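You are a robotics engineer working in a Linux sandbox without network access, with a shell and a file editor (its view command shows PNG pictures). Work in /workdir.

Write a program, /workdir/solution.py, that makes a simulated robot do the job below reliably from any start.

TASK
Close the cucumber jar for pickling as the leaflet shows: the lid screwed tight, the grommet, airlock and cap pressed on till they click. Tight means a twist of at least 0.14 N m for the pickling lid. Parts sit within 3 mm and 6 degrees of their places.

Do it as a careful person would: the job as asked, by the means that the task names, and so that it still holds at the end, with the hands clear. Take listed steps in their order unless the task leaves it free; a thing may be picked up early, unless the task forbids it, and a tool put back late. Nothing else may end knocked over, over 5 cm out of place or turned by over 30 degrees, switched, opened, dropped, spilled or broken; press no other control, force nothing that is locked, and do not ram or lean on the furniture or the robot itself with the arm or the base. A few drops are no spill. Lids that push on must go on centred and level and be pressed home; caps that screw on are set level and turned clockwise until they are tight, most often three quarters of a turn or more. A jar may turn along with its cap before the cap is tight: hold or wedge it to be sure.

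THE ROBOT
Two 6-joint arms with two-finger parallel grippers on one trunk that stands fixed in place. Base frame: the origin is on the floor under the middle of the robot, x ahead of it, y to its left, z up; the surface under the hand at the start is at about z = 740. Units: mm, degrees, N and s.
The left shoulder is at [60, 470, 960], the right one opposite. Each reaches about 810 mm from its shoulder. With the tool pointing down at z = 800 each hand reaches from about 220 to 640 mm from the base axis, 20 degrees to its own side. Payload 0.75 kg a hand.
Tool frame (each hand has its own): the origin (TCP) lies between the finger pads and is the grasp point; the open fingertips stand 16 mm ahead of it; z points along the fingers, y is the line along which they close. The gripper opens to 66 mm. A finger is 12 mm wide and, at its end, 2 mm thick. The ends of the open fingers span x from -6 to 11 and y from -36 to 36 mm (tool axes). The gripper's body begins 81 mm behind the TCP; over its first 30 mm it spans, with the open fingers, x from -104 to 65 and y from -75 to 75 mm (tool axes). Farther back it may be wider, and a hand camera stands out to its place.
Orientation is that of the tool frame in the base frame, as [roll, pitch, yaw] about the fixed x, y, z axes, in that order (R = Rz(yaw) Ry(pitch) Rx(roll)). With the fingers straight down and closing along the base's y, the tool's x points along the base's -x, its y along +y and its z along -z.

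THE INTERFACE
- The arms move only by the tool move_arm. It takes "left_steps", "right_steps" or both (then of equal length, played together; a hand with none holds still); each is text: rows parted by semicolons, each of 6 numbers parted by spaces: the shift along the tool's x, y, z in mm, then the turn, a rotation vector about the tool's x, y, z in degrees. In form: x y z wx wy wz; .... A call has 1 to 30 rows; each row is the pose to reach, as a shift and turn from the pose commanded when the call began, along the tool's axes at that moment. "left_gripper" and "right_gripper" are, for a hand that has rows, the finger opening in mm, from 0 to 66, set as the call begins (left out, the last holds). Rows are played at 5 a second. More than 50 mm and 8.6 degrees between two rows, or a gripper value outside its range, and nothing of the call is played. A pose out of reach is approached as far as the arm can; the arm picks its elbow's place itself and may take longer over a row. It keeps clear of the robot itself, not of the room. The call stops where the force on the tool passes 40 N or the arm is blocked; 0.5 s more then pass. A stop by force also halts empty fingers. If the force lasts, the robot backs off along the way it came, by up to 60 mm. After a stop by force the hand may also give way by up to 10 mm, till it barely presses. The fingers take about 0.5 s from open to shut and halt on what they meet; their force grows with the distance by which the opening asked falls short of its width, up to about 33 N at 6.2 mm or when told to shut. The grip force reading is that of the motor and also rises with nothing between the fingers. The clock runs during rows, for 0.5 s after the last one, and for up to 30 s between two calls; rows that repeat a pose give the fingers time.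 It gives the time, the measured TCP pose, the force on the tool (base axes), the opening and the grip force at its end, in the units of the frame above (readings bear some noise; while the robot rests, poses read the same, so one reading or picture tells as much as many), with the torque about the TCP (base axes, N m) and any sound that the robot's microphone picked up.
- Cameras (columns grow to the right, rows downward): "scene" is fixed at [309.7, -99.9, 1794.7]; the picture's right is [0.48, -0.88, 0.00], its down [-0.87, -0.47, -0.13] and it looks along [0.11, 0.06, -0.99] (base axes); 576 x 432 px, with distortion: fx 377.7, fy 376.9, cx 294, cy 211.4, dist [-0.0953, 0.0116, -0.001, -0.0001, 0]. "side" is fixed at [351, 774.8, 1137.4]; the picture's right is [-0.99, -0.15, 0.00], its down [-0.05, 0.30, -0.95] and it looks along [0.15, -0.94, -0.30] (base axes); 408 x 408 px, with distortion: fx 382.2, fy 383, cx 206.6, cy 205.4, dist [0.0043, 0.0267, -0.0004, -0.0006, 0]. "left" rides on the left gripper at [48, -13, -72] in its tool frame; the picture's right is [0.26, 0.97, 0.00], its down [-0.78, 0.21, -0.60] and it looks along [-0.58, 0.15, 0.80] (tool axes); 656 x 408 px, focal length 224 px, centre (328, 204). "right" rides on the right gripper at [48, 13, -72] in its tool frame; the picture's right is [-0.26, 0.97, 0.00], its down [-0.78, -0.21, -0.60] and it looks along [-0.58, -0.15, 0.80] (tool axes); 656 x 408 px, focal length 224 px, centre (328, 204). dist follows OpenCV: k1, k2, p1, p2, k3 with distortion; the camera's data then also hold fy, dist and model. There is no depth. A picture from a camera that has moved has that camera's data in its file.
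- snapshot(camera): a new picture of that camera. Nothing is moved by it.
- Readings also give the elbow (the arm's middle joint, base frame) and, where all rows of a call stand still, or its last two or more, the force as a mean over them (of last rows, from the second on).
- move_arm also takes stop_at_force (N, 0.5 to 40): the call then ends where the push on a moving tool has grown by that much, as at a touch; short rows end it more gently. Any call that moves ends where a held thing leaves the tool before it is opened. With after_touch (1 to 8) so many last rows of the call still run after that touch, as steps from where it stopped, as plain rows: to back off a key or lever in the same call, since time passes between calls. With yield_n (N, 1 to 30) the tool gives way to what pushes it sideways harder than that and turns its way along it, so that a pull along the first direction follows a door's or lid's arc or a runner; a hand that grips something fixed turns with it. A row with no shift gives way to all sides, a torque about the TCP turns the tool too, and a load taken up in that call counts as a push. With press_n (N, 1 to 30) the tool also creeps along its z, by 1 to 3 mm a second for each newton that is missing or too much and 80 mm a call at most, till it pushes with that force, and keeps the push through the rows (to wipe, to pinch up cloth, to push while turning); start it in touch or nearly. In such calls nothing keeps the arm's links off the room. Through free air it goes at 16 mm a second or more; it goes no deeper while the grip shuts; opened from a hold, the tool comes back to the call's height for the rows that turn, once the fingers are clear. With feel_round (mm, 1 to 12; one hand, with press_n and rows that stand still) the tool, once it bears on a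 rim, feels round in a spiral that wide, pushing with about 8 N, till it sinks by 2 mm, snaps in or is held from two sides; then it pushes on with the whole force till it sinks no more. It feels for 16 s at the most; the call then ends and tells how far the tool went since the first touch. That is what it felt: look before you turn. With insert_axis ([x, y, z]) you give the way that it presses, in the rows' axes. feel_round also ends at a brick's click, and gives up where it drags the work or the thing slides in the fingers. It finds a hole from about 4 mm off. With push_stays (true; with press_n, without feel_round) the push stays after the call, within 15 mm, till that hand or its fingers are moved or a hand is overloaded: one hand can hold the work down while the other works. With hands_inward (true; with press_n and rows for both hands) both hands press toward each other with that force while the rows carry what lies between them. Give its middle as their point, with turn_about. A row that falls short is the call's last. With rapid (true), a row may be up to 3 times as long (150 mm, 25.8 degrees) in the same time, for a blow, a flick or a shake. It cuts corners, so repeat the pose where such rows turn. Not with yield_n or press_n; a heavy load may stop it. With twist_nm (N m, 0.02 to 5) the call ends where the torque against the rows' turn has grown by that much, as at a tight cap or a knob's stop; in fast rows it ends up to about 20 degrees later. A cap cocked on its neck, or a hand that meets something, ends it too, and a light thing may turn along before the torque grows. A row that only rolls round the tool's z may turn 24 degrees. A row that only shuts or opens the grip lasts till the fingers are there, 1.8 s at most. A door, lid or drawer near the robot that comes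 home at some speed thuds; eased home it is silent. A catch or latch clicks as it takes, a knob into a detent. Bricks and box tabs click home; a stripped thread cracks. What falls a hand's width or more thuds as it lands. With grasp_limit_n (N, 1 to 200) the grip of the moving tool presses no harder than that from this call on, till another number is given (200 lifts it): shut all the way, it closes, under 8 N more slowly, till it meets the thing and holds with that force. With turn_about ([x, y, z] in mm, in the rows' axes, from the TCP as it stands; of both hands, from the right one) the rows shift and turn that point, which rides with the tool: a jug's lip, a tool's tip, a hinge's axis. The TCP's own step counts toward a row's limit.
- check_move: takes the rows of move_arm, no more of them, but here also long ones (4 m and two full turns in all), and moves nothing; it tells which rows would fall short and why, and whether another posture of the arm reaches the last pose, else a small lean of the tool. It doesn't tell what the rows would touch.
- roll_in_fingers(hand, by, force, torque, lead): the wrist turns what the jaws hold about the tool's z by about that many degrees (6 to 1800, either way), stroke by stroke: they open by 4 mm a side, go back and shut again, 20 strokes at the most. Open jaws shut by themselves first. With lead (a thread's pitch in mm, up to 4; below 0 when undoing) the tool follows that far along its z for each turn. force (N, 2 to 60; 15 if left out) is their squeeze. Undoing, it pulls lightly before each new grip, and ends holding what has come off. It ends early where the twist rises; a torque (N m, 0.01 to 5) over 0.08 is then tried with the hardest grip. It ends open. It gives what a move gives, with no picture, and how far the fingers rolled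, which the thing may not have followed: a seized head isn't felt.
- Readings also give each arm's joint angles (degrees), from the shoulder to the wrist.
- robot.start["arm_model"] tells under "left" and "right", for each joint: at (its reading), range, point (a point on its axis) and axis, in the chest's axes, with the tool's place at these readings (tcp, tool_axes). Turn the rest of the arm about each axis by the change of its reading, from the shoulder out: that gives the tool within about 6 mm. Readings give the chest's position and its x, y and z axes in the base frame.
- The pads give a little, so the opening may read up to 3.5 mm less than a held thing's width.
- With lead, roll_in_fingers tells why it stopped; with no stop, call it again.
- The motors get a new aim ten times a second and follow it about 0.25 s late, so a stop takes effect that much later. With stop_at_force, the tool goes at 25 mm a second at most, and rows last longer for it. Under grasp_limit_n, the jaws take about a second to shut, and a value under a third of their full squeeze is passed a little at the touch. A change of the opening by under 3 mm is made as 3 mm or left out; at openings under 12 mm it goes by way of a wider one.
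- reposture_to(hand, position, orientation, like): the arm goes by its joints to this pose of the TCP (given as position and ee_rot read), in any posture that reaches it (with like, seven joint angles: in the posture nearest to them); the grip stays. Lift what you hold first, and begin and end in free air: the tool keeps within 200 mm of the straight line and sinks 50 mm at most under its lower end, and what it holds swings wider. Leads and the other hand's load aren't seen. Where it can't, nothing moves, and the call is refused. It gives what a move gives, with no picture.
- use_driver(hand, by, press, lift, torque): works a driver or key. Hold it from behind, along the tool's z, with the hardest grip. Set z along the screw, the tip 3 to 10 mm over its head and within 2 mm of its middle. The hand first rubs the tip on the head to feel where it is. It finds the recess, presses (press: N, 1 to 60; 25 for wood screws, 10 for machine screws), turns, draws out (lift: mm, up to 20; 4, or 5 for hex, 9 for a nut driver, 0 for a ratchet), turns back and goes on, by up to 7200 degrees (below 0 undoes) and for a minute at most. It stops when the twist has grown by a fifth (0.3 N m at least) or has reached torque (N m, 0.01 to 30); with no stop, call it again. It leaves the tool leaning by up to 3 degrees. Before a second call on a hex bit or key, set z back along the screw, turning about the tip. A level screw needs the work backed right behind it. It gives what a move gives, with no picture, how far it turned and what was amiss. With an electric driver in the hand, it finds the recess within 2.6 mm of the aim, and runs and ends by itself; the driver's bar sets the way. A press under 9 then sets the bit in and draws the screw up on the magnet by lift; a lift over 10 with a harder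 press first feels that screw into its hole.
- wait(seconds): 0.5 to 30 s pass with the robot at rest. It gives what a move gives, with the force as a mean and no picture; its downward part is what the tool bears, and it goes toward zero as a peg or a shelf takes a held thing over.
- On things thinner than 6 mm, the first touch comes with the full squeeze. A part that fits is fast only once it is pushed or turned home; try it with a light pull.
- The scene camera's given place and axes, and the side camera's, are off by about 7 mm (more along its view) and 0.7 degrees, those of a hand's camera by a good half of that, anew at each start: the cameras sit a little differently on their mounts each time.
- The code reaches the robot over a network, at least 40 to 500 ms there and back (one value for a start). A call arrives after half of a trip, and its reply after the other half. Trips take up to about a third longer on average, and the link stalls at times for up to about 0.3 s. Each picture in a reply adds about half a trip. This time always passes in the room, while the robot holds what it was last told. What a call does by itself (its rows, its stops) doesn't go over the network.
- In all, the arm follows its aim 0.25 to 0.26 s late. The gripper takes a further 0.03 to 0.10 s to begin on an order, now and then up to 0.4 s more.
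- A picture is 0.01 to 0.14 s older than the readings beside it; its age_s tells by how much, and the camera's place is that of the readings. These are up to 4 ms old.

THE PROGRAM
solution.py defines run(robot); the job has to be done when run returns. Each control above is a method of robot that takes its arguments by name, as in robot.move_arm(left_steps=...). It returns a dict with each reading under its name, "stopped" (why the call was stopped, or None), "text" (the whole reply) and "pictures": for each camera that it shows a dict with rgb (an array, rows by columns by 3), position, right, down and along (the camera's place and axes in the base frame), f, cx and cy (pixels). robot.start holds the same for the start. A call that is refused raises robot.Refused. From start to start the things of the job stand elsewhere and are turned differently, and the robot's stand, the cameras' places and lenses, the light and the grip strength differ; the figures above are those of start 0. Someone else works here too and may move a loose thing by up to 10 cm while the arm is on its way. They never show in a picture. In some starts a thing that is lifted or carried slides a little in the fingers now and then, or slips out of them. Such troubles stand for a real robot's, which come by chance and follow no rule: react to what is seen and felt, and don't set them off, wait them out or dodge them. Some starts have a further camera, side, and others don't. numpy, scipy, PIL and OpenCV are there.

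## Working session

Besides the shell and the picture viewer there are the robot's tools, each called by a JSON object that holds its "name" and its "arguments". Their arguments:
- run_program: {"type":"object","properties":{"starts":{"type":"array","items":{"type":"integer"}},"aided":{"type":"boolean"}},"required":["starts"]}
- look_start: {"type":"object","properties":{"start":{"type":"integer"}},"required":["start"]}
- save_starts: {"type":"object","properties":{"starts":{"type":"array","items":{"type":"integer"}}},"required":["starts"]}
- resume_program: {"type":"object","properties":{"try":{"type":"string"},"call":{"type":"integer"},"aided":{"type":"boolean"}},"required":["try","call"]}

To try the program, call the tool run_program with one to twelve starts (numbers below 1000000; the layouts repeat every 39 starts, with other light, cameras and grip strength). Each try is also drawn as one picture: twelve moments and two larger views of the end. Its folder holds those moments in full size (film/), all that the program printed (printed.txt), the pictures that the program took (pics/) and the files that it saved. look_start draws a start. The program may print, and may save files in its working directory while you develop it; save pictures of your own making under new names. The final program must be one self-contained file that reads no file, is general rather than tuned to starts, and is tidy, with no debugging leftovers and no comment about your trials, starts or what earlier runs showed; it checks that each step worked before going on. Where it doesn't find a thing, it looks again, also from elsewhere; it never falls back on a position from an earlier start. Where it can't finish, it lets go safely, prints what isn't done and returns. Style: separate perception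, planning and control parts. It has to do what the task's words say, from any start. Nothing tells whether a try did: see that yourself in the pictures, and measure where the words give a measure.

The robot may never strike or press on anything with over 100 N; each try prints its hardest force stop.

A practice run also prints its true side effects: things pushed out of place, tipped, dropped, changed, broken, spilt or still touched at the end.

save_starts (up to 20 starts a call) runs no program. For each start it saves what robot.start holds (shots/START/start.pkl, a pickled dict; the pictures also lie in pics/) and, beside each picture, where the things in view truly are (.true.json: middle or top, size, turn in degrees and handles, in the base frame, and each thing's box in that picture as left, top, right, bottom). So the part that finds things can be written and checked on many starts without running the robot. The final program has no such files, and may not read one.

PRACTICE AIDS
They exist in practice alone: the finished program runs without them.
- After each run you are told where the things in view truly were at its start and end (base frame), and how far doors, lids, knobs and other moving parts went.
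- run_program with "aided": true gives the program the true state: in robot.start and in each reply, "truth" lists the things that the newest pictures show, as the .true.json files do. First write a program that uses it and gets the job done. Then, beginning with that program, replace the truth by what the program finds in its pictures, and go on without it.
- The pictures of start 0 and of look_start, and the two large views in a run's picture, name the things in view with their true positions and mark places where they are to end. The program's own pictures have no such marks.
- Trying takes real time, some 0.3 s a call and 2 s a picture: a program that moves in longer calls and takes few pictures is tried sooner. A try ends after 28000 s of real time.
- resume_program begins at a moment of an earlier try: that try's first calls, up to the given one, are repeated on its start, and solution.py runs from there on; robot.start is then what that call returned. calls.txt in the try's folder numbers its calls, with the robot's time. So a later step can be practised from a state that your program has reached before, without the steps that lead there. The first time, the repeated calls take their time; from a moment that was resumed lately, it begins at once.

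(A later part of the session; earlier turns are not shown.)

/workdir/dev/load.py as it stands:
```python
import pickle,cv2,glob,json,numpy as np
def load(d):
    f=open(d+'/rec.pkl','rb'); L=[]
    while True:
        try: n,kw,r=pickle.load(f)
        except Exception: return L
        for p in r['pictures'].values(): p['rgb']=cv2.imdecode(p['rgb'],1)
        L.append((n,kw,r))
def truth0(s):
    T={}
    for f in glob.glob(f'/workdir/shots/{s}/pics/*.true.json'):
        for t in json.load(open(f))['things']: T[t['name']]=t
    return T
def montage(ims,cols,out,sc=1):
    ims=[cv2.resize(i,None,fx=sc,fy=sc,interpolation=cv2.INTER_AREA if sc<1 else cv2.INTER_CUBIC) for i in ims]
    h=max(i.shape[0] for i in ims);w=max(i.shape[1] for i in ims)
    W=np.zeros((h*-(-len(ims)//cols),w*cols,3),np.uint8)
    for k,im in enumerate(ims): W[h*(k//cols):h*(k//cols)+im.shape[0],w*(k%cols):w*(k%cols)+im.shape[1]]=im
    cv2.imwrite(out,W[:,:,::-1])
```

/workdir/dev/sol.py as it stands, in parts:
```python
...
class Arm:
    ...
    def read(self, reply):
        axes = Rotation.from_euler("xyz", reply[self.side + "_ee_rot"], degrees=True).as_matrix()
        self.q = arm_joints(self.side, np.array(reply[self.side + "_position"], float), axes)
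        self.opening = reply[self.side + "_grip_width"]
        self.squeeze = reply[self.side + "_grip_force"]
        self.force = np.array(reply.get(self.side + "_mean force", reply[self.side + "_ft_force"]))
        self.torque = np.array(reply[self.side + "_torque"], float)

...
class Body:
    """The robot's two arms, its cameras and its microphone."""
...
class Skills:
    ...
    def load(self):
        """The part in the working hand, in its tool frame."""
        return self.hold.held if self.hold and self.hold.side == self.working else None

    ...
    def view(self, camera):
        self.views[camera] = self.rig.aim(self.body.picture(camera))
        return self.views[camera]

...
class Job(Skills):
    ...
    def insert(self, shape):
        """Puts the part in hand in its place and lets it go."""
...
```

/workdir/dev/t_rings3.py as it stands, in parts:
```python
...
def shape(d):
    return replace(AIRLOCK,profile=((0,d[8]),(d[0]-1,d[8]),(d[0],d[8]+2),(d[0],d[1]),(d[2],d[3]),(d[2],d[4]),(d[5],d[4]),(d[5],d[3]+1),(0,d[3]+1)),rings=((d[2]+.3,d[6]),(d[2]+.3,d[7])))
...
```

```bash
cd /workdir && cat > dev/pm.py <<'EOF'
"""pm.py run:n[:x,y,w,h] ... -> /tmp/m.png (montage of overlays)"""
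import sys,cv2,numpy as np
ims=[]
for a in sys.argv[1:]:
    p=a.split(':'); im=cv2.imread(f'/workdir/runs/{p[0]}/p{int(p[1]):03d}.png')
    if len(p)>2:
        if p[2]=='z':
            m=(im[...,1]==0)&(im[...,2]==255); ys,xs=np.nonzero(m); cx,cy=(int(np.median(xs)),int(np.median(ys))) if len(xs) else (328,204)
            x,y,w,h=np.clip(cx-109,0,656-218),np.clip(cy-68,0,408-136),218,136
        else: x,y,w,h=map(int,p[2].split(','))
        im=cv2.resize(im[y:y+h,x:x+w],(656,408),interpolation=cv2.INTER_CUBIC)
    cv2.putText(im,a,(60,14),0,.5,(255,255,0),1); ims.append(im)
c=2 if len(ims)<=6 else 3
while len(ims)%c: ims.append(ims[0]*0)
cv2.imwrite('/tmp/m.png',np.vstack([np.hstack(ims[i:i+c]) for i in range(0,len(ims),c)]))
EOF
python3 dev/pm.py 020_start5:194:z 020_start5:198:z 020_start3:207:z 020_start3:247:z 020_start3:251:z 020_start3:259
```

```text
(no output)
```

View /tmp/m.png

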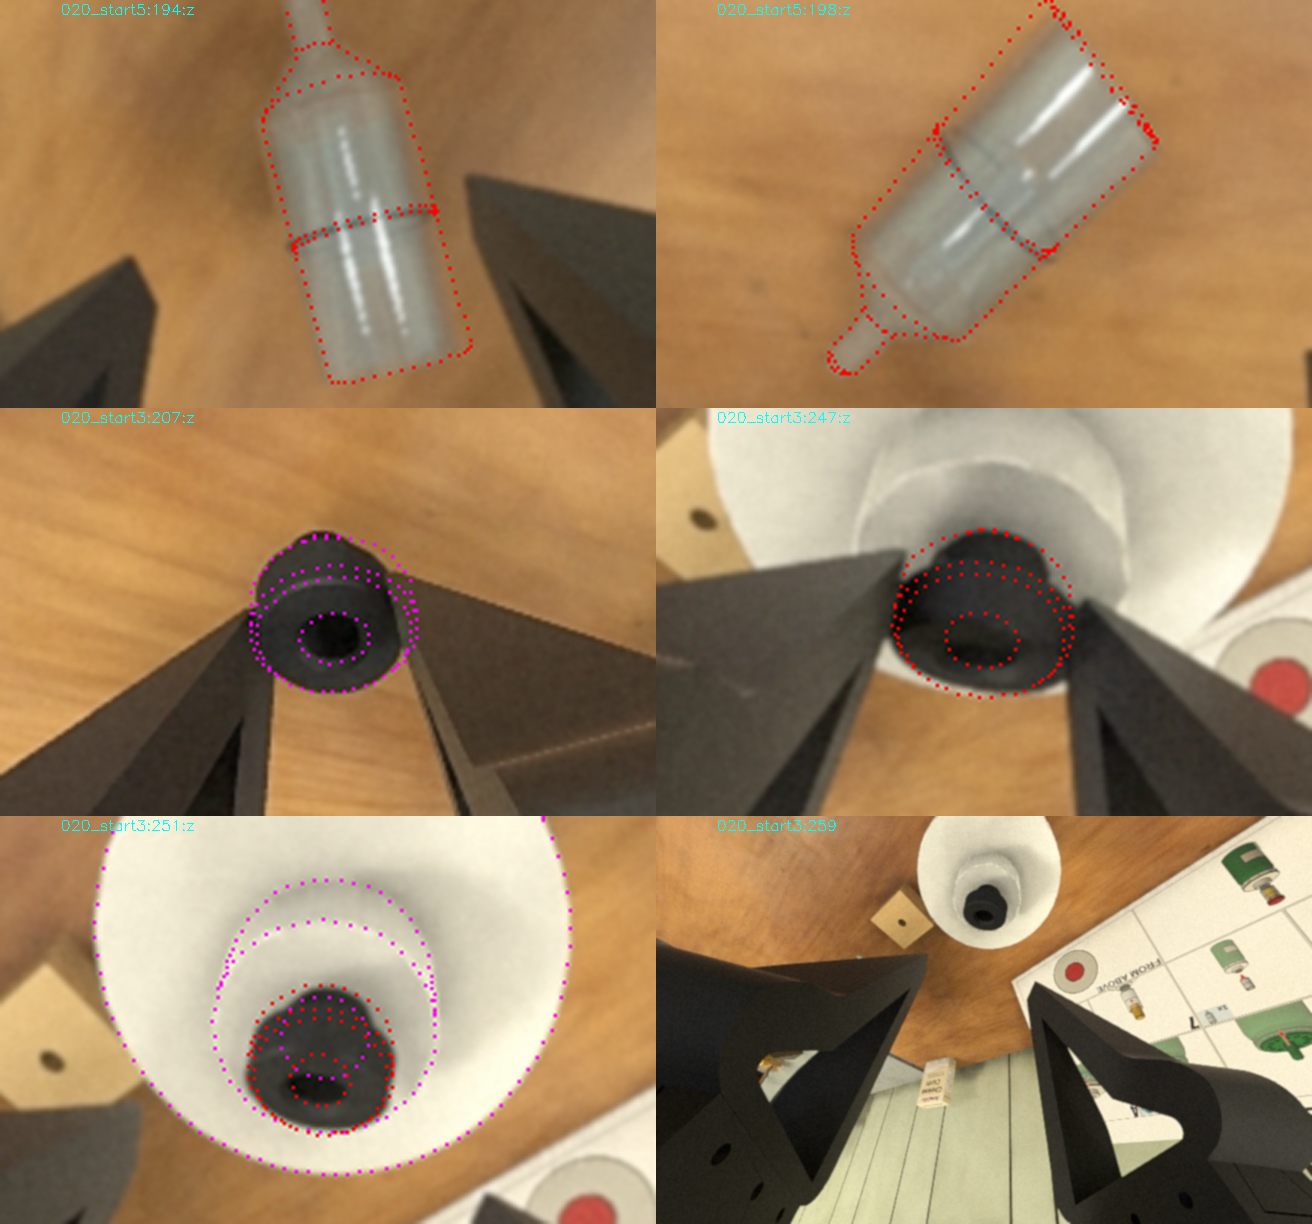

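```bash
cd /workdir && awk '/CHECKPOINT float/,0' runs/020_start0/log.txt | cut -c1-170 | grep -v " off " | head -30; for k in 0 1 2 3 4 5 6 7; do echo "== $k"; grep -B3 -E "STRAY" runs/020_start$k/log.txt | grep -E "fit|STRAY" | cut -c1-120; done
```

```text
297 418.9 CHECKPOINT float call 297
297 418.9 PICK float right tilt -12 head 300 cost 1.3 [ 349.1 -359.9  760.8]
298 423.0   mv r 13 p [ 344.8 -368.2  842.9] F [ 0.8 -0.1  2. ] tz -0.01 g 30.8 0.0  
299 423.0     fit p299 float 1.00/1.00/1.00 d [-0.2 -0.5 -0.3] 0.0 deg foot [ 348.9 -360.3  739.7] 
299 423.0     fit p299 float 1.00/1.00/1.00 d [-0.  -0.2 -0.1] 0.0 deg foot [ 349.  -360.2  739.9] 
300 424.8   mv r 3 p [ 346.3 -367.6  796.4] F [1.  0.  1.6] tz 0.01 g 30.8 0.1  
301 424.8     fit p301 float 1.00/1.00/1.00 d [0.1 0.2 0.4] 0.0 deg foot [ 349.1 -360.1  740.3] 
302 426.2   mv r 2 p [ 345.1 -366.1  787.4] F [ 0.6 -0.2  1.7] tz 0.01 g 30.8 0.1  
303 427.3   mv r 2 p [ 346.8 -366.   787.7] F [1.4 0.5 0.7] tz -0.03 g 30.8 0.0  
304 429.4   mv r 4 p [ 346.8 -365.7  787.5] F [1.2 0.6 2.2] tz -0.02 g 22.2 8.1  
304 429.4 HELD [-0.1 -0.  -1.4] [ 0.22  0.   -0.98]
305 430.9   mv r 4 p [ 346.3 -366.2  844.1] F [-0.7  0.1 -2.5] tz 0.03 g 22.2 7.8  
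306 430.9     fit p306 float 1.00/0.57/1.00 d [-0.3 -0.4 -0. ] 0.3 deg foot [ 348.6 -360.1  797.3] 
306 430.9 INSERT
307 435.4   mv r 17 p [ 445.4 -272.3 1074.3] F [-2.5 -1.4 -1.1] tz 0.02 g 22.2 7.8  
308 435.4     fit p308 float 0.95/0.57/0.85 d [ 0.2 -0.2 -0.8] 0.0 deg foot [ 452.2 -266.4 1026.4] 
308 435.4     fit p308 lid 0.99/0.61/1.00 d [ 0.2 -0.5 -0.2] 0.0 deg foot [ 417.8 -273.6  891.1] 
309 437.8   mv r 6 p [ 420.5 -276.7 1079.8] F [-5.  -4.1 -3.4] tz 0.05 g 22.2 7.4  
310 438.8   mv r 2 p [ 421.4 -275.  1065.5] F [6.  2.5 2. ] tz 0.02 g 22.2 7.8  
311 438.8     fit p311 float 0.68/0.57/0.95 d [ 4.3  2.3 -2. ] 6.7 deg foot [ 422.8 -271.5 1015.5] 
311 438.8 SLID [-5.2  0.2  0.9] 6.7 deg
311 438.8     fit p311 airlock 0.86/0.85/0.72 d [-0.7 -0.   0.2] 0.0 deg foot [ 416.8 -273.5  917.2] 
312 440.4   mv r 2 p [ 418.4 -274.5 1059.5] F [-5.  -2.5 -1.8] tz 0.01 g 22.2 7.9  
313 441.4   mv r 2 p [ 419.8 -274.7 1058.6] F [-5.2 -2.7 -2.4] tz -0.07 g 22.2 7.7  
314 442.7   mv r 3 p [ 420.9 -273.2 1054.7] F [-1.7 -1.4  7.1] tz 0.0 g 22.2 8.1  
315 444.0   mv r 3 p [ 422.1 -273.1 1054.3] F [4.4 1.9 3.5] tz -0.01 g 22.2 7.8  
316 444.0     fit p316 float 0.92/0.59/0.93 d [-6.6 -2.6  2.6] 10.3 deg foot [ 412.1 -274.9 1006.7] 
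316 444.0 SLID [ 7.5  0.4 -0.1] 10.3 deg
316 444.0 LOWERED False
317 445.5   mv r 2 p [ 420.7 -273.7 1066.8] F [-5.3 -2.7 -2.4] tz 0.02 g 22.2 8.0  
== 0
 80 108.3     fit p80 press 0.97/1.00/0.87 d [ 0.3  0.8 -0.6] 0.0 deg foot [ 418.4 -271.9  861.4] 
 80 108.3     fit p80 jar 0.72/1.00/0.89 d [ 0.1 -0.3 -0.5] 0.0 deg foot [ 417.7 -273.4  739.2] 
 80 108.3 STRAY 1.7 [0.7 1.5]
 94 125.5     fit p94 press 0.98/1.00/0.87 d [-0.9 -0.3 -0.1] 0.0 deg foot [ 416.9 -273.   861.3] 
 94 125.5 STRAY 1.1 [-0.9  0.6]
144 194.8     fit p144 weight 0.94/1.00/0.97 d [ 0.1  0.  -0.1] 0.0 deg foot [ 418.8 -273.7  865.4] 
144 194.8     fit p144 jar 0.87/1.00/0.97 d [-0.5  0.5  0. ] 0.0 deg foot [ 417.7 -273.6  738.9] 
144 194.8 STRAY 1.2 [ 1.1 -0.2]
== 1
 55  62.5     fit p55 press 0.95/1.00/0.85 d [-0.1  0.6  0.2] 0.0 deg foot [ 399.9 -170.6  862.2] 
 55  62.5     fit p55 jar 0.63/1.00/0.99 d [-0.1 -0.1  0.2] 0.0 deg foot [ 400.1 -170.7  739.8] 
 55  62.5 STRAY 0.2 [-0.2  0.1]
 86  94.4     fit p86 weight 0.93/1.00/0.97 d [-0.1  0.5  0.7] 0.0 deg foot [ 399.9 -170.8  866.2] 
 86  94.4     fit p86 jar 0.72/1.00/1.00 d [ 0.6 -0.1 -0.1] 0.0 deg foot [ 400.8 -170.9  739.7] 
 86  94.4 STRAY 0.9 [-0.9  0.1]
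== 2
 52  64.2     fit p52 press 0.82/1.00/0.89 d [ 1.  -0.1 -0.6] 0.0 deg foot [511.4 -74.7 861.4] 
 52  64.2     fit p52 jar 0.66/0.89/0.59 d [ 0.3 -1.5 -0.6] 0.0 deg foot [510.9 -76.3 738.3] 
 52  64.2 STRAY 1.7 [0.4 1.6]
 63  78.2     fit p63 press 0.79/1.00/0.91 d [ 0.4  0.4 -0.1] 0.0 deg foot [511.1 -76.3 861.3] 
 63  78.2     fit p63 jar 0.72/0.80/0.67 d [-0.2  0.2 -0.4] 0.0 deg foot [510.7 -76.1 738. ] 
 63  78.2 STRAY 0.4 [ 0.4 -0.1]
103 123.5     fit p103 weight 0.83/1.00/0.94 d [ 0.1  0.  -0.3] 0.0 deg foot [510.7 -76.2 865.2] 
103 123.5     fit p103 jar 0.63/0.62/0.73 d [ 0.1 -0.6  0.1] 0.0 deg foot [510.9 -76.6 738.1] 
103 123.5 STRAY 0.4 [-0.1  0.4]
== 3
 58  86.6     fit p58 press 0.87/1.00/0.84 d [-2.2  1.3  0.4] 0.0 deg foot [436.9  17.9 862.4] 
 58  86.6     fit p58 jar 0.69/0.72/0.69 d [ 0.4  1.1 -0.6] 0.0 deg foot [439.   18.2 738.3] 
 58  86.6 STRAY 2.2 [-2.2 -0.3]
 71 105.3     fit p71 press 0.74/1.00/0.75 d [-0.5 -0.2 -0.1] 0.0 deg foot [438.4  18.1 862.3] 
 71 105.3     fit p71 jar 0.74/0.78/0.57 d [ 0.1 -0.3 -0.2] 0.0 deg foot [439.2  17.9 738.1] 
 71 105.3 STRAY 0.8 [-0.8  0.2]
111 160.1     fit p111 weight 0.90/1.00/0.95 d [-0.9 -0.2  0.1] 0.0 deg foot [438.1  17.2 865.6] 
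111 160.1     fit p111 jar 0.62/0.71/0.56 d [-0.3  0.6  0.1] 0.0 deg foot [439.1  17.6 738.3] 
111 160.1 STRAY 1.0 [-1.  -0.3]
== 4
 51  65.6     fit p51 press 0.98/1.00/0.88 d [ 1.1  1.5 -0.3] 0.0 deg foot [351.1 -93.  861.7] 
 51  65.6     fit p51 jar 0.82/1.00/1.00 d [ 0.5  0.  -0.2] 0.0 deg foot [350.4 -94.7 739.4] 
 51  65.6 STRAY 1.9 [0.8 1.7]
 63  81.2     fit p63 press 0.98/1.00/0.87 d [-0.3 -0.   0.1] 0.0 deg foot [349.9 -95.1 861.8] 
 63  81.2     fit p63 jar 0.74/1.00/0.99 d [-0.3 -0.6  0.4] 0.0 deg foot [350.  -95.3 739.8] 
 63  81.2 STRAY 0.3 [-0.1  0.3]
106 137.2     fit p106 weight 0.90/1.00/0.94 d [ 2.1  2.5 -0.8] 0.0 deg foot [350.8 -90.5 864.7] 
106 137.2     fit p106 jar 0.71/0.63/0.60 d [-0.1  1.1 -1.2] 0.0 deg foot [349.  -91.4 738.6] 
106 137.2 STRAY 2.0 [1.8 0.9]
117 151.2     fit p117 weight 0.82/1.00/0.92 d [ 0.5 -0.7  0. ] 0.0 deg foot [349.9 -91.9 864.7] 
117 151.2     fit p117 jar 0.70/0.68/0.36 d [ 0.2 -0.3 -0.3] 0.0 deg foot [349.2 -91.7 738.3] 
117 151.2 STRAY 0.8 [ 0.8 -0.2]
== 5
 54  63.6     fit p54 press 0.96/1.00/0.82 d [-0.1 -0.   0. ] 0.0 deg foot [333.2 -28.6 862. ] 
 54  63.6     fit p54 jar 0.80/0.94/0.84 d [-0.1  0.1 -0.5] 0.0 deg foot [333.2 -28.5 738.8] 
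 54  63.6 STRAY 0.1 [ 0.  -0.1]
 86 101.9     fit p86 weight 0.86/1.00/0.90 d [0.4 0.5 0.9] 0.0 deg foot [334.1 -28.8 866.4] 
 86 101.9     fit p86 jar 0.80/0.78/0.66 d [ 0.7 -0.6  0.7] 0.0 deg foot [334.6 -29.5 739.4] 
 86 101.9 STRAY 0.8 [-0.5  0.6]
== 6
 51  63.7     fit p51 press 1.00/1.00/0.84 d [ 0.9  0.1 -0.3] 0.0 deg foot [ 430.4 -153.8  861.7] 
 51  63.7     fit p51 jar 0.57/1.00/0.90 d [-0.6  0.4 -0.1] 0.0 deg foot [ 428.8 -153.9  739.2] 
 51  63.7 STRAY 1.7 [1.7 0.1]
 64  80.0     fit p64 press 0.99/1.00/0.83 d [-0.4 -0.6  0. ] 0.0 deg foot [ 427.9 -155.   861.7] 
 64  80.0     fit p64 jar 0.54/1.00/0.92 d [ 0.1  0.2 -0.1] 0.0 deg foot [ 428.9 -153.7  739.1] BAD
 64  80.0 STRAY 1.4 [-0.9 -1.1]
120 152.8     fit p120 weight 0.93/1.00/0.95 d [ 0.4 -0.4  0. ] 0.0 deg foot [ 429.2 -154.5  865.5] 
120 152.8     fit p120 jar 0.71/0.92/0.98 d [-0.1  0.3  0.1] 0.0 deg foot [ 428.9 -153.9  739.3] 
120 152.8 STRAY 0.7 [ 0.3 -0.6]
== 7
 64  77.0     fit p64 press 0.92/0.92/0.85 d [-0.7 -1.1 -0.9] 0.0 deg foot [493.  -52.4 861.1] 
 64  77.0     fit p64 jar 0.74/0.71/0.53 d [-0.1 -0.9 -0.8] 0.0 deg foot [494.7 -52.1 738.2] 
 64  77.0 STRAY 1.7 [-1.7 -0.3]
 74  89.4     fit p74 press 0.83/1.00/0.86 d [-0.4  0.7 -0.7] 0.0 deg foot [493.8 -51.6 860.4] 
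 74  89.4     fit p74 jar 0.74/0.77/0.46 d [-0.3 -0.1 -0.2] 0.0 deg foot [494.5 -52.2 738. ] 
 74  89.4 STRAY 0.9 [-0.7  0.6]
106 131.9     fit p106 weight 0.92/0.97/0.90 d [ 0.6 -0.1  0.3] 0.0 deg foot [496.9 -52.9 865.8] 
106 131.9     fit p106 jar 0.78/0.60/0.65 d [-0.4  0.   1. ] 0.0 deg foot [496.3 -53.3 739. ] 
106 131.9 STRAY 0.6 [0.6 0.3]
```

```bash
cd /workdir && grep -h -E "SLID|TROUBLE" runs/020_start[012457]/log.txt | cut -c1-120; for k in 0 1 2 4 5 7; do echo "== $k"; awk '/CHECKPOINT grommet/,/CHECKPOINT airlock/' runs/020_start$k/log.txt | awk '/INSERT/,/LEAVE/' | grep -E "grommet|off|mv" | sed -e 's/tz [^ ]* //' | cut -c1-110 | awk '/ off /{printf " %s\n",$0;next}/mv/{printf "%s",$0; m=1; next}{print "";print}' | cut -c1-150| tail -14; done
```

```text
157 214.1 SLID [-2.9  0.2  0.6] 1.0 deg
236 341.7 SLID [-1.6  0.1  1.8] 5.2 deg
272 389.1 SLID [ 2.1 -0.3 -0.2] 1.6 deg
311 438.8 SLID [-5.2  0.2  0.9] 6.7 deg
316 444.0 SLID [ 7.5  0.4 -0.1] 10.3 deg
318 445.5 TROUBLE the airlock does not show under the float
319 447.2 TROUBLE neither hand gets over that place
320 448.5 TROUBLE neither hand gets over that place
321 449.8 TROUBLE neither hand gets over that place
322 451.1 TROUBLE neither hand gets over that place
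323 452.3 TROUBLE neither hand gets over that place
323 452.3 TROUBLE the float is not in place after 6 attempts
117 138.8 SLID [-1.1 -0.2 -1.8] 0.7 deg
191 240.0 SLID [ 0.7  0.1 -3.3] 0.2 deg
236 295.9 SLID [ 1.2  0.5 -1.8] 0.9 deg
241 313.5 TROUBLE the airlock is not where it was
258 344.0 SLID [ 2.9  1.7 -0.3] 3.6 deg
260 350.0 SLID [ 1.3  1.6 -1.2] 0.5 deg
323 430.2 SLID [-1.8  0.4  0.9] 0.6 deg
101 131.4 SLID [ 0.7  0.4 -0.3] 3.4 deg
203 292.5 SLID [ 1.   0.3 -3.3] 1.7 deg
282 394.4 SLID [-2.9 -0.3  0.2] 3.2 deg
326 446.8 SLID [ 0.1  0.4 -1.6] 3.1 deg
194 256.8 TROUBLE the airlock is not where it was
204 278.2 TROUBLE the airlock is not where it was
214 298.1 TROUBLE the airlock is not where it was
220 312.2 TROUBLE the airlock is not where it was
226 326.3 TROUBLE the airlock is not where it was
232 340.4 TROUBLE the airlock is not where it was
232 340.4 TROUBLE the airlock is not in place after 6 attempts
 27  37.8 SLID [-3.3  0.5 -1.5] 1.2 deg
 29  40.4 SLID [ 2.6 -0.3  1.4] 0.6 deg
192 273.6 SLID [-2.2 -0.2  3.6] 2.0 deg
195 276.8 SLID [ 0.6 -0.3 -1.5] 3.7 deg
255 359.5 SLID [-1.9 -1.1  3.4] 1.0 deg
260 366.9 SLID [ 3.6 -1.3 -2.8] 2.1 deg
== 0
232 338.6   mv r 12 p [ 417.  -276.5 1005.9] F [ 3.2  1.4 -0.2] g 22.2 1.5  
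233 338.6     fit p233 grommet 0.64/0.64/1.00 d [ 2.3  0.9 -2.3] 2.1 deg foot [ 424.3 -270.9  977. ] 
234 340.4   mv r 3 p [ 414.1 -277.5  977.1] F [2.4 0.6 2.4] g 22.2 1.1  235 341.7   mv r 3 p [ 413.  -278.1  961.8] F [0.  0.6 1.5] g 23.0 4.6  
236 341.7     fit p236 grommet 0.96/0.65/1.00 d [ 1.9  0.9 -1.3] 5.2 deg foot [ 420.1 -272.6  934. ] 
237 343.3   mv r 2 p [ 411.2 -279.4  956.4] F [-2.5 -1.7 -0.8] g 24.2 5.1   237 343.3     off [-1.1 -1.3  7.4]
238 344.3   mv r 2 p [ 412.5 -278.   955.8] F [-3.3 -2.8  0. ] g 24.2 4.5   238 344.3     off [-0.1  0.   6.7]
239 345.4   mv r 2 p [ 413.1 -277.8  952.7] F [-3.6 -1.6 -0.1] g 24.2 4.8   239 345.4     off [0.3 0.1 3.6]
240 346.5   mv r 2 p [ 413.9 -277.5  949.7] F [-2.3 -2.5 -0.4] g 23.8 4.7   240 346.5     off [1.  0.3 0.6]
241 347.6   mv r 2 p [ 414.3 -277.5  949.4] F [-3.3 -1.4  1.6] g 23.8 4.5   241 347.6     off [1.2 0.3 0.3]
242 348.7   mv r 2 p [ 414.1 -277.3  948.9] F [-2.3 -1.9  3.2] g 23.8 4.1   242 348.7     off [ 0.9  0.6 -0.2]
243 349.8   mv r 2 p [ 414.3 -277.2  948.4] F [-2.4 -0.4  5.1] g 23.8 4.4   243 349.8     off [ 1.   0.6 -0.7]
244 351.0   mv r 3 p [ 414.2 -277.2  948.5] F [ 0.  -0.1  0.5] g 23.8 4.4  
245 351.0     fit p245 grommet 0.86/0.67/1.00 d [-1.  -0.4  1.5] 1.5 deg foot [ 417.5 -273.2  921.3] 
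== 1
178 228.0   mv r 5 p [ 406.8 -161.5  969.7] F [3.4 3.7 0.2] g 22.8 2.7  179 229.5   mv r 2 p [ 407.7 -163.9  959.9] F [-2.2 -2.1  0.9] g 25.1 4.1  
180 229.5     fit p180 grommet 0.92/0.75/0.98 d [-0.4 -0.1 -1.1] 0.7 deg foot [ 398.6 -172.3  934.6] 
181 230.7   mv r 2 p [ 408.  -163.5  954.5] F [-3.7 -2.  -1.2] g 25.1 4.5   181 230.7     off [-1.2 -0.8  9.9]
182 231.7   mv r 2 p [ 410.4 -162.3  953.8] F [-2.1 -1.4 -0.4] g 25.1 5.0   182 231.7     off [1.4 0.6 9.1]
183 232.7   mv r 2 p [ 408.4 -162.6  953.6] F [-4.5 -3.5 -0.7] g 25.1 5.3   183 232.7     off [-1.   0.2  9. ]
184 233.7   mv r 2 p [ 410.9 -161.5  952.5] F [0.4 1.4 1.7] g 25.1 5.0   184 233.7     off [1.9 1.4 7.8]
185 234.6   mv r 2 p [ 409.9 -162.3  951.8] F [0.8 0.2 1.4] g 25.1 5.3   185 234.6     off [0.7 0.5 7.2]
186 235.6   mv r 2 p [ 409.6 -162.9  950.2] F [0.7 1.3 1.4] g 25.1 5.3   186 235.6     off [ 0.4 -0.1  5.6]
187 236.6   mv r 2 p [ 409.6 -162.7  946.9] F [0.8 1.2 2.3] g 25.1 5.1   187 236.6     off [0.4 0.1 2.3]
188 238.1   mv r 2 p [ 409.3 -163.2  943.8] F [ 0.2 -0.3  4.4] g 25.1 3.0   188 238.1     off [ 0.1 -0.3 -0.8]
189 239.0   mv r 2 p [ 409.3 -163.2  943.7] F [1.3 1.5 4.4] g 25.1 3.0   189 239.0     off [ 0.1 -0.3 -0.9]
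190 240.0   mv r 2 p [ 409.4 -163.1  942.7] F [-0.5 -0.3  4.6] g 25.1 3.0   190 240.0     off [ 0.2 -0.2 -1.9]

191 240.0     fit p191 grommet 0.87/0.73/0.97 d [-0.   0.   3.4] 0.2 deg foot [ 400.4 -171.2  922. ] 
== 2
207 267.8   mv r 10 p [ 478.   -48.2 1019.7] F [-6.5 -5.9 -1.2] g 21.3 2.3  
208 267.8     fit p208 grommet 0.62/0.70/1.00 d [ 2.2  2.  -2.8] 2.4 deg foot [485.3 -52.9 980.5] 
209 269.6   mv r 4 p [504.9 -70.4 988.2] F [-5.8 -4.4 -1.9] g 21.3 2.5  210 271.1   mv r 3 p [506.2 -69.  972. ] F [0.4 0.  0.9] g 22.8 14.7  
211 271.1     fit p211 grommet 0.80/0.70/1.00 d [ 0.5  0.6 -2.1] 1.0 deg foot [510.9 -75.6 933.4] 
212 272.6   mv r 2 p [505.3 -69.8 965.8] F [0.2 1.  1.5] g 23.9 3.0   212 272.6     off [-0.1 -0.4  8.8]
213 273.6   mv r 2 p [505.1 -69.4 962.8] F [0.7 1.5 1.4] g 23.9 4.0   213 273.6     off [-0.4  0.1  5.8]
214 274.7   mv r 2 p [505.1 -69.3 959. ] F [1.7 0.3 1.8] g 23.9 3.7   214 274.7     off [-0.4  0.2  2. ]
215 275.7   mv r 2 p [505.5 -69.5 953. ] F [3.3 1.7 3.5] g 23.9 3.6   215 275.7     off [ 0.1 -0.  -4. ]

216 275.7     fit p216 grommet 0.80/0.68/1.00 d [1.4 1.4 1.9] 2.6 deg foot [510.7 -75.4 918.5] 
== 4
191 280.6   mv r 12 p [ 348.8  -40.3 1006.9] F [-3.  -5.7 -2.5] g 23.2 2.6  
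192 280.6     fit p192 grommet 0.73/0.70/0.95 d [ 0.4  1.2 -2.5] 2.1 deg foot [348.  -43.5 974.4] 
193 282.6   mv r 4 p [351.2 -83.8 970.8] F [4.9 5.6 0.7] g 23.9 5.0  194 283.6   mv r 2 p [351.5 -86.6 963.8] F [3.8 5.1 0.1] g 25.3 4.8  
195 283.6     fit p195 grommet 0.85/0.73/1.00 d [-0.5  0.4 -0.5] 1.3 deg foot [350.4 -92.4 933.7] 
196 285.2   mv r 2 p [351.5 -89.7 961.6] F [3.4 3.7 0.4] g 25.3 4.7   196 285.2     off [ 0.1 -0.5 11.5]
197 286.4   mv r 2 p [351.7 -89.5 960.4] F [ 2.2  4.  -0.1] g 25.3 4.4   197 286.4     off [ 0.3 -0.3 10.3]
198 287.5   mv r 2 p [351.4 -90.1 954. ] F [4.  5.1 0.1] g 25.3 4.0   198 287.5     off [ 0.  -0.8  3.9]
199 288.7   mv r 2 p [351.6 -89.7 952.8] F [4.3 4.4 1.8] g 25.3 5.2   199 288.7     off [ 0.3 -0.3  2.7]
200 289.8   mv r 2 p [351.6 -89.6 952.9] F [1.4 1.9 0.5] g 25.3 4.5   200 289.8     off [ 0.2 -0.1  2.8]
201 290.9   mv r 2 p [352.1 -89.3 952.4] F [2.  2.4 3.4] g 25.3 4.5   201 290.9     off [0.9 0.3 2.3]
202 292.5   mv r 2 p [351.5 -89.5 948.8] F [1.3 2.2 1.9] g 25.1 2.1   202 292.5     off [ 0.3  0.3 -1.3]

203 292.5     fit p203 grommet 0.80/0.71/1.00 d [-0.6 -0.3  3.4] 1.7 deg foot [350.4 -95.9 922.6] 
== 5
158 213.5   mv r 13 p [ 314.3   -0.8 1008.1] F [-2.8 -5.5 -1.8] g 23.8 2.0  
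159 213.5     fit p159 grommet 0.72/0.70/0.96 d [-0.   0.5 -2. ] 1.9 deg foot [314.7  -0.  978.7] 
160 215.3   mv r 4 p [329.6 -26.6 980.1] F [-4.1 -5.5 -2.7] g 23.8 1.8  161 216.5   mv r 3 p [331.2 -24.4 960.6] F [-1.7 -3.6 -1. ] g 24.4 4.3  
162 216.5     fit p162 grommet 0.89/0.72/1.00 d [-0.  -0.6 -1.2] 0.8 deg foot [329.3 -30.5 932.9] 
163 218.3   mv r 2 p [334.4 -23.6 956.3] F [1.7 2.3 1.6] g 25.4 3.7   163 218.3     off [1.5 1.1 9.3]
164 219.3   mv r 2 p [332.2 -24.9 955.9] F [-2.1 -3.7 -0.3] g 25.4 3.2   164 219.3     off [-1.  -0.3  8.9]
165 220.3   mv r 2 p [332.5 -25.1 955.9] F [-1.3 -1.4  0.3] g 25.4 3.5   165 220.3     off [-0.7 -0.6  8.9]
166 221.4   mv r 2 p [333.6 -23.5 955.1] F [-1.3 -0.8  0.4] g 25.4 3.5   166 221.4     off [0.6 1.2 8.1]
167 222.4   mv r 2 p [333.4 -24.3 951.1] F [-0.4  0.2  0.1] g 25.6 4.3   167 222.4     off [0.3 0.3 4.1]
168 223.4   mv r 2 p [333.3 -23.9 949. ] F [1.8 3.1 1.6] g 25.4 3.4   168 223.4     off [0.2 0.7 2. ]
169 224.4   mv r 2 p [333.1 -24.7 945.3] F [3.5 6.  4.6] g 25.4 3.8   169 224.4     off [-0.  -0.2 -1.7]

170 224.4     fit p170 grommet 0.83/0.73/0.99 d [0.2 0.2 1.7] 2.4 deg foot [331.6 -30.1 920.6] 
== 7
191 273.6   mv r 16 p [ 466.5  -26.1 1008.7] F [0.5 0.3 1.2] g 23.0 2.0  
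192 273.6     fit p192 grommet 0.68/0.69/1.00 d [ 2.3  2.2 -2.8] 2.0 deg foot [469.8 -16.7 975. ] 
193 275.1   mv r 3 p [491.8 -54.1 977. ] F [4.4 4.3 1.6] g 23.0 2.5  194 276.8   mv r 2 p [491.4 -56.1 965.3] F [ 2.5  2.9 -0.3] g 25.3 3.9  
195 276.8     fit p195 grommet 0.89/0.71/1.00 d [-0.5 -0.9  1.3] 3.7 deg foot [493.5 -49.3 932.5] 
196 278.1   mv r 2 p [491.7 -58.5 965.4] F [-1.  -0.3 -0.9] g 25.3 4.1   196 278.1     off [-2.2 -2.  11.7]
197 279.2   mv r 2 p [493.8 -56.3 967.1] F [ 2.2  2.4 -0.3] g 25.3 4.5   197 279.2     off [ 0.3  0.6 13.4]
198 280.2   mv r 2 p [493.1 -57.5 963. ] F [ 1.   0.7 -1.6] g 25.3 4.2   198 280.2     off [-0.6 -0.8  9.3]
199 281.3   mv r 2 p [494.5 -56.2 962.8] F [4.5 4.1 1.4] g 25.3 4.7   199 281.3     off [1.  0.8 9.1]
200 282.4   mv r 2 p [492.2 -57.2 959.8] F [3.8 4.  0.2] g 25.3 4.6   200 282.4     off [-1.6 -0.4  6.1]
201 283.5   mv r 2 p [493.4 -57.8 960.2] F [ 0.5 -0.1 -0.1] g 25.3 4.6   201 283.5     off [-0.3 -1.1  6.5]
202 284.5   mv r 2 p [494.3 -57.4 953.9] F [ 1.   1.6 -0.1] g 25.3 4.2   202 284.5     off [ 0.8 -0.6  0.2]
203 285.5   mv r 2 p [494.7 -57.2 952.2] F [5.6 4.5 0.8] g 25.3 4.6   203 285.5     off [ 1.2 -0.4 -1.5]

204 285.5     fit p204 grommet 0.84/0.69/1.00 d [0.6 1.2 0. ] 0.7 deg foot [497.7 -49.3 919.5] 
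```

```bash
cd /workdir && python3 dev/pm.py 020_start0:308 020_start0:311 020_start0:311:200,100,262,163 020_start0:316:200,100,262,163 020_start0:318:200,100,262,163 020_start0:306:200,100,262,163
```

```text
(no output)
```

View /tmp/m.png

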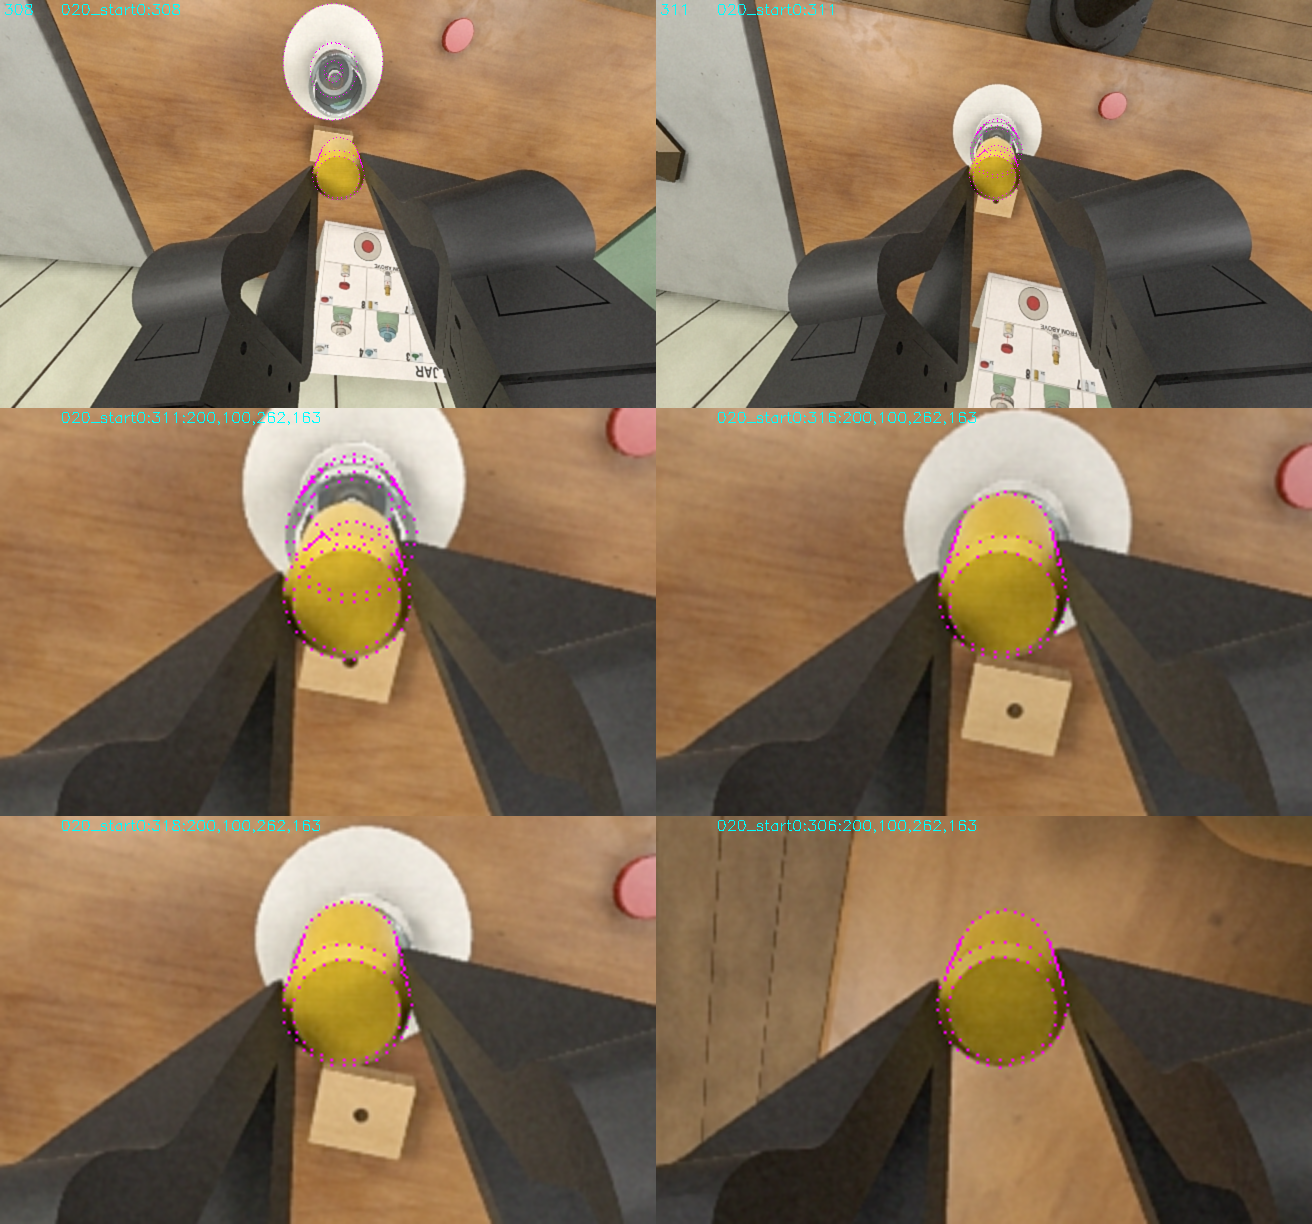

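```bash
cd /workdir
cp -r dev/src dev/src_run020; cp dev/sol.py dev/sol_020.py
cat > dev/replay.py <<'EOF'
"""replay.py SOLFILE run... : replays recordings through the same code, dumps all fit_outline calls."""
import sys,os,pickle,types,numpy as np
sys.path.insert(0,'/workdir/dev')
from load import load
os.makedirs('/workdir/fits',exist_ok=True)
for run in sys.argv[2:]:
    m=types.ModuleType('solr'); sys.modules['solr']=m
    exec(compile(open(sys.argv[1]).read(),'sol.py','exec'),m.__dict__)
    L=load('/workdir/runs/'+run)
    class R:
        class Refused(Exception): pass
        start=L[0][2]; n=0
        def __getattr__(s,name):
            def call(**kw):
                R.n+=1
                if R.n>=len(L) or L[R.n][0]!=name: raise SystemError('diverged %d'%R.n)
                return L[R.n][2]
            return call
    out=[]; f0=m.fit_outline
    T=lambda t:(t.shape.name,t.foot,t.axis)
    pic=m.Body.picture
    def picture(b,c):
        v=pic(b,c); v.n=R.n; return v
    m.Body.picture=picture
    def fit(view,guess,spread,cover=()):
        f=f0(view,guess,spread,cover)
        names=[sys._getframe(k).f_code.co_name for k in (1,2,3)]
        out.append(dict(n=view.n,camera=view.camera,opening=view.opening,place=view.place,axes=view.axes,focal=view.focal,wood=view.wood,free=np.packbits(view.free>0.5),guess=T(guess),spread=spread,cover=[T(c) for c in cover],by=names,old=(T(f.thing),f.support,f.visible,f.colour)))
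        return f
    m.fit_outline=fit
    try: m.run(R())
    except SystemError as e: print(e)
    print(run,R.n,len(L),len(out)); pickle.dump(out,open(f'/workdir/fits/{run}.pkl','wb'))
EOF
(python3 dev/replay.py dev/sol_020.py 020_start{0,1,2,3} | grep -E "^020|diverged" &  python3 dev/replay.py dev/sol_020.py 020_start{4,5,6,7} | grep -E "^020|diverged"; wait)
```

```text
020_start0 332 333 204
020_start1 321 322 204
020_start2 364 365 208
020_start3 278 279 202
020_start4 355 356 190
020_start5 235 236 173
020_start6 351 352 235
020_start7 357 358 196
```

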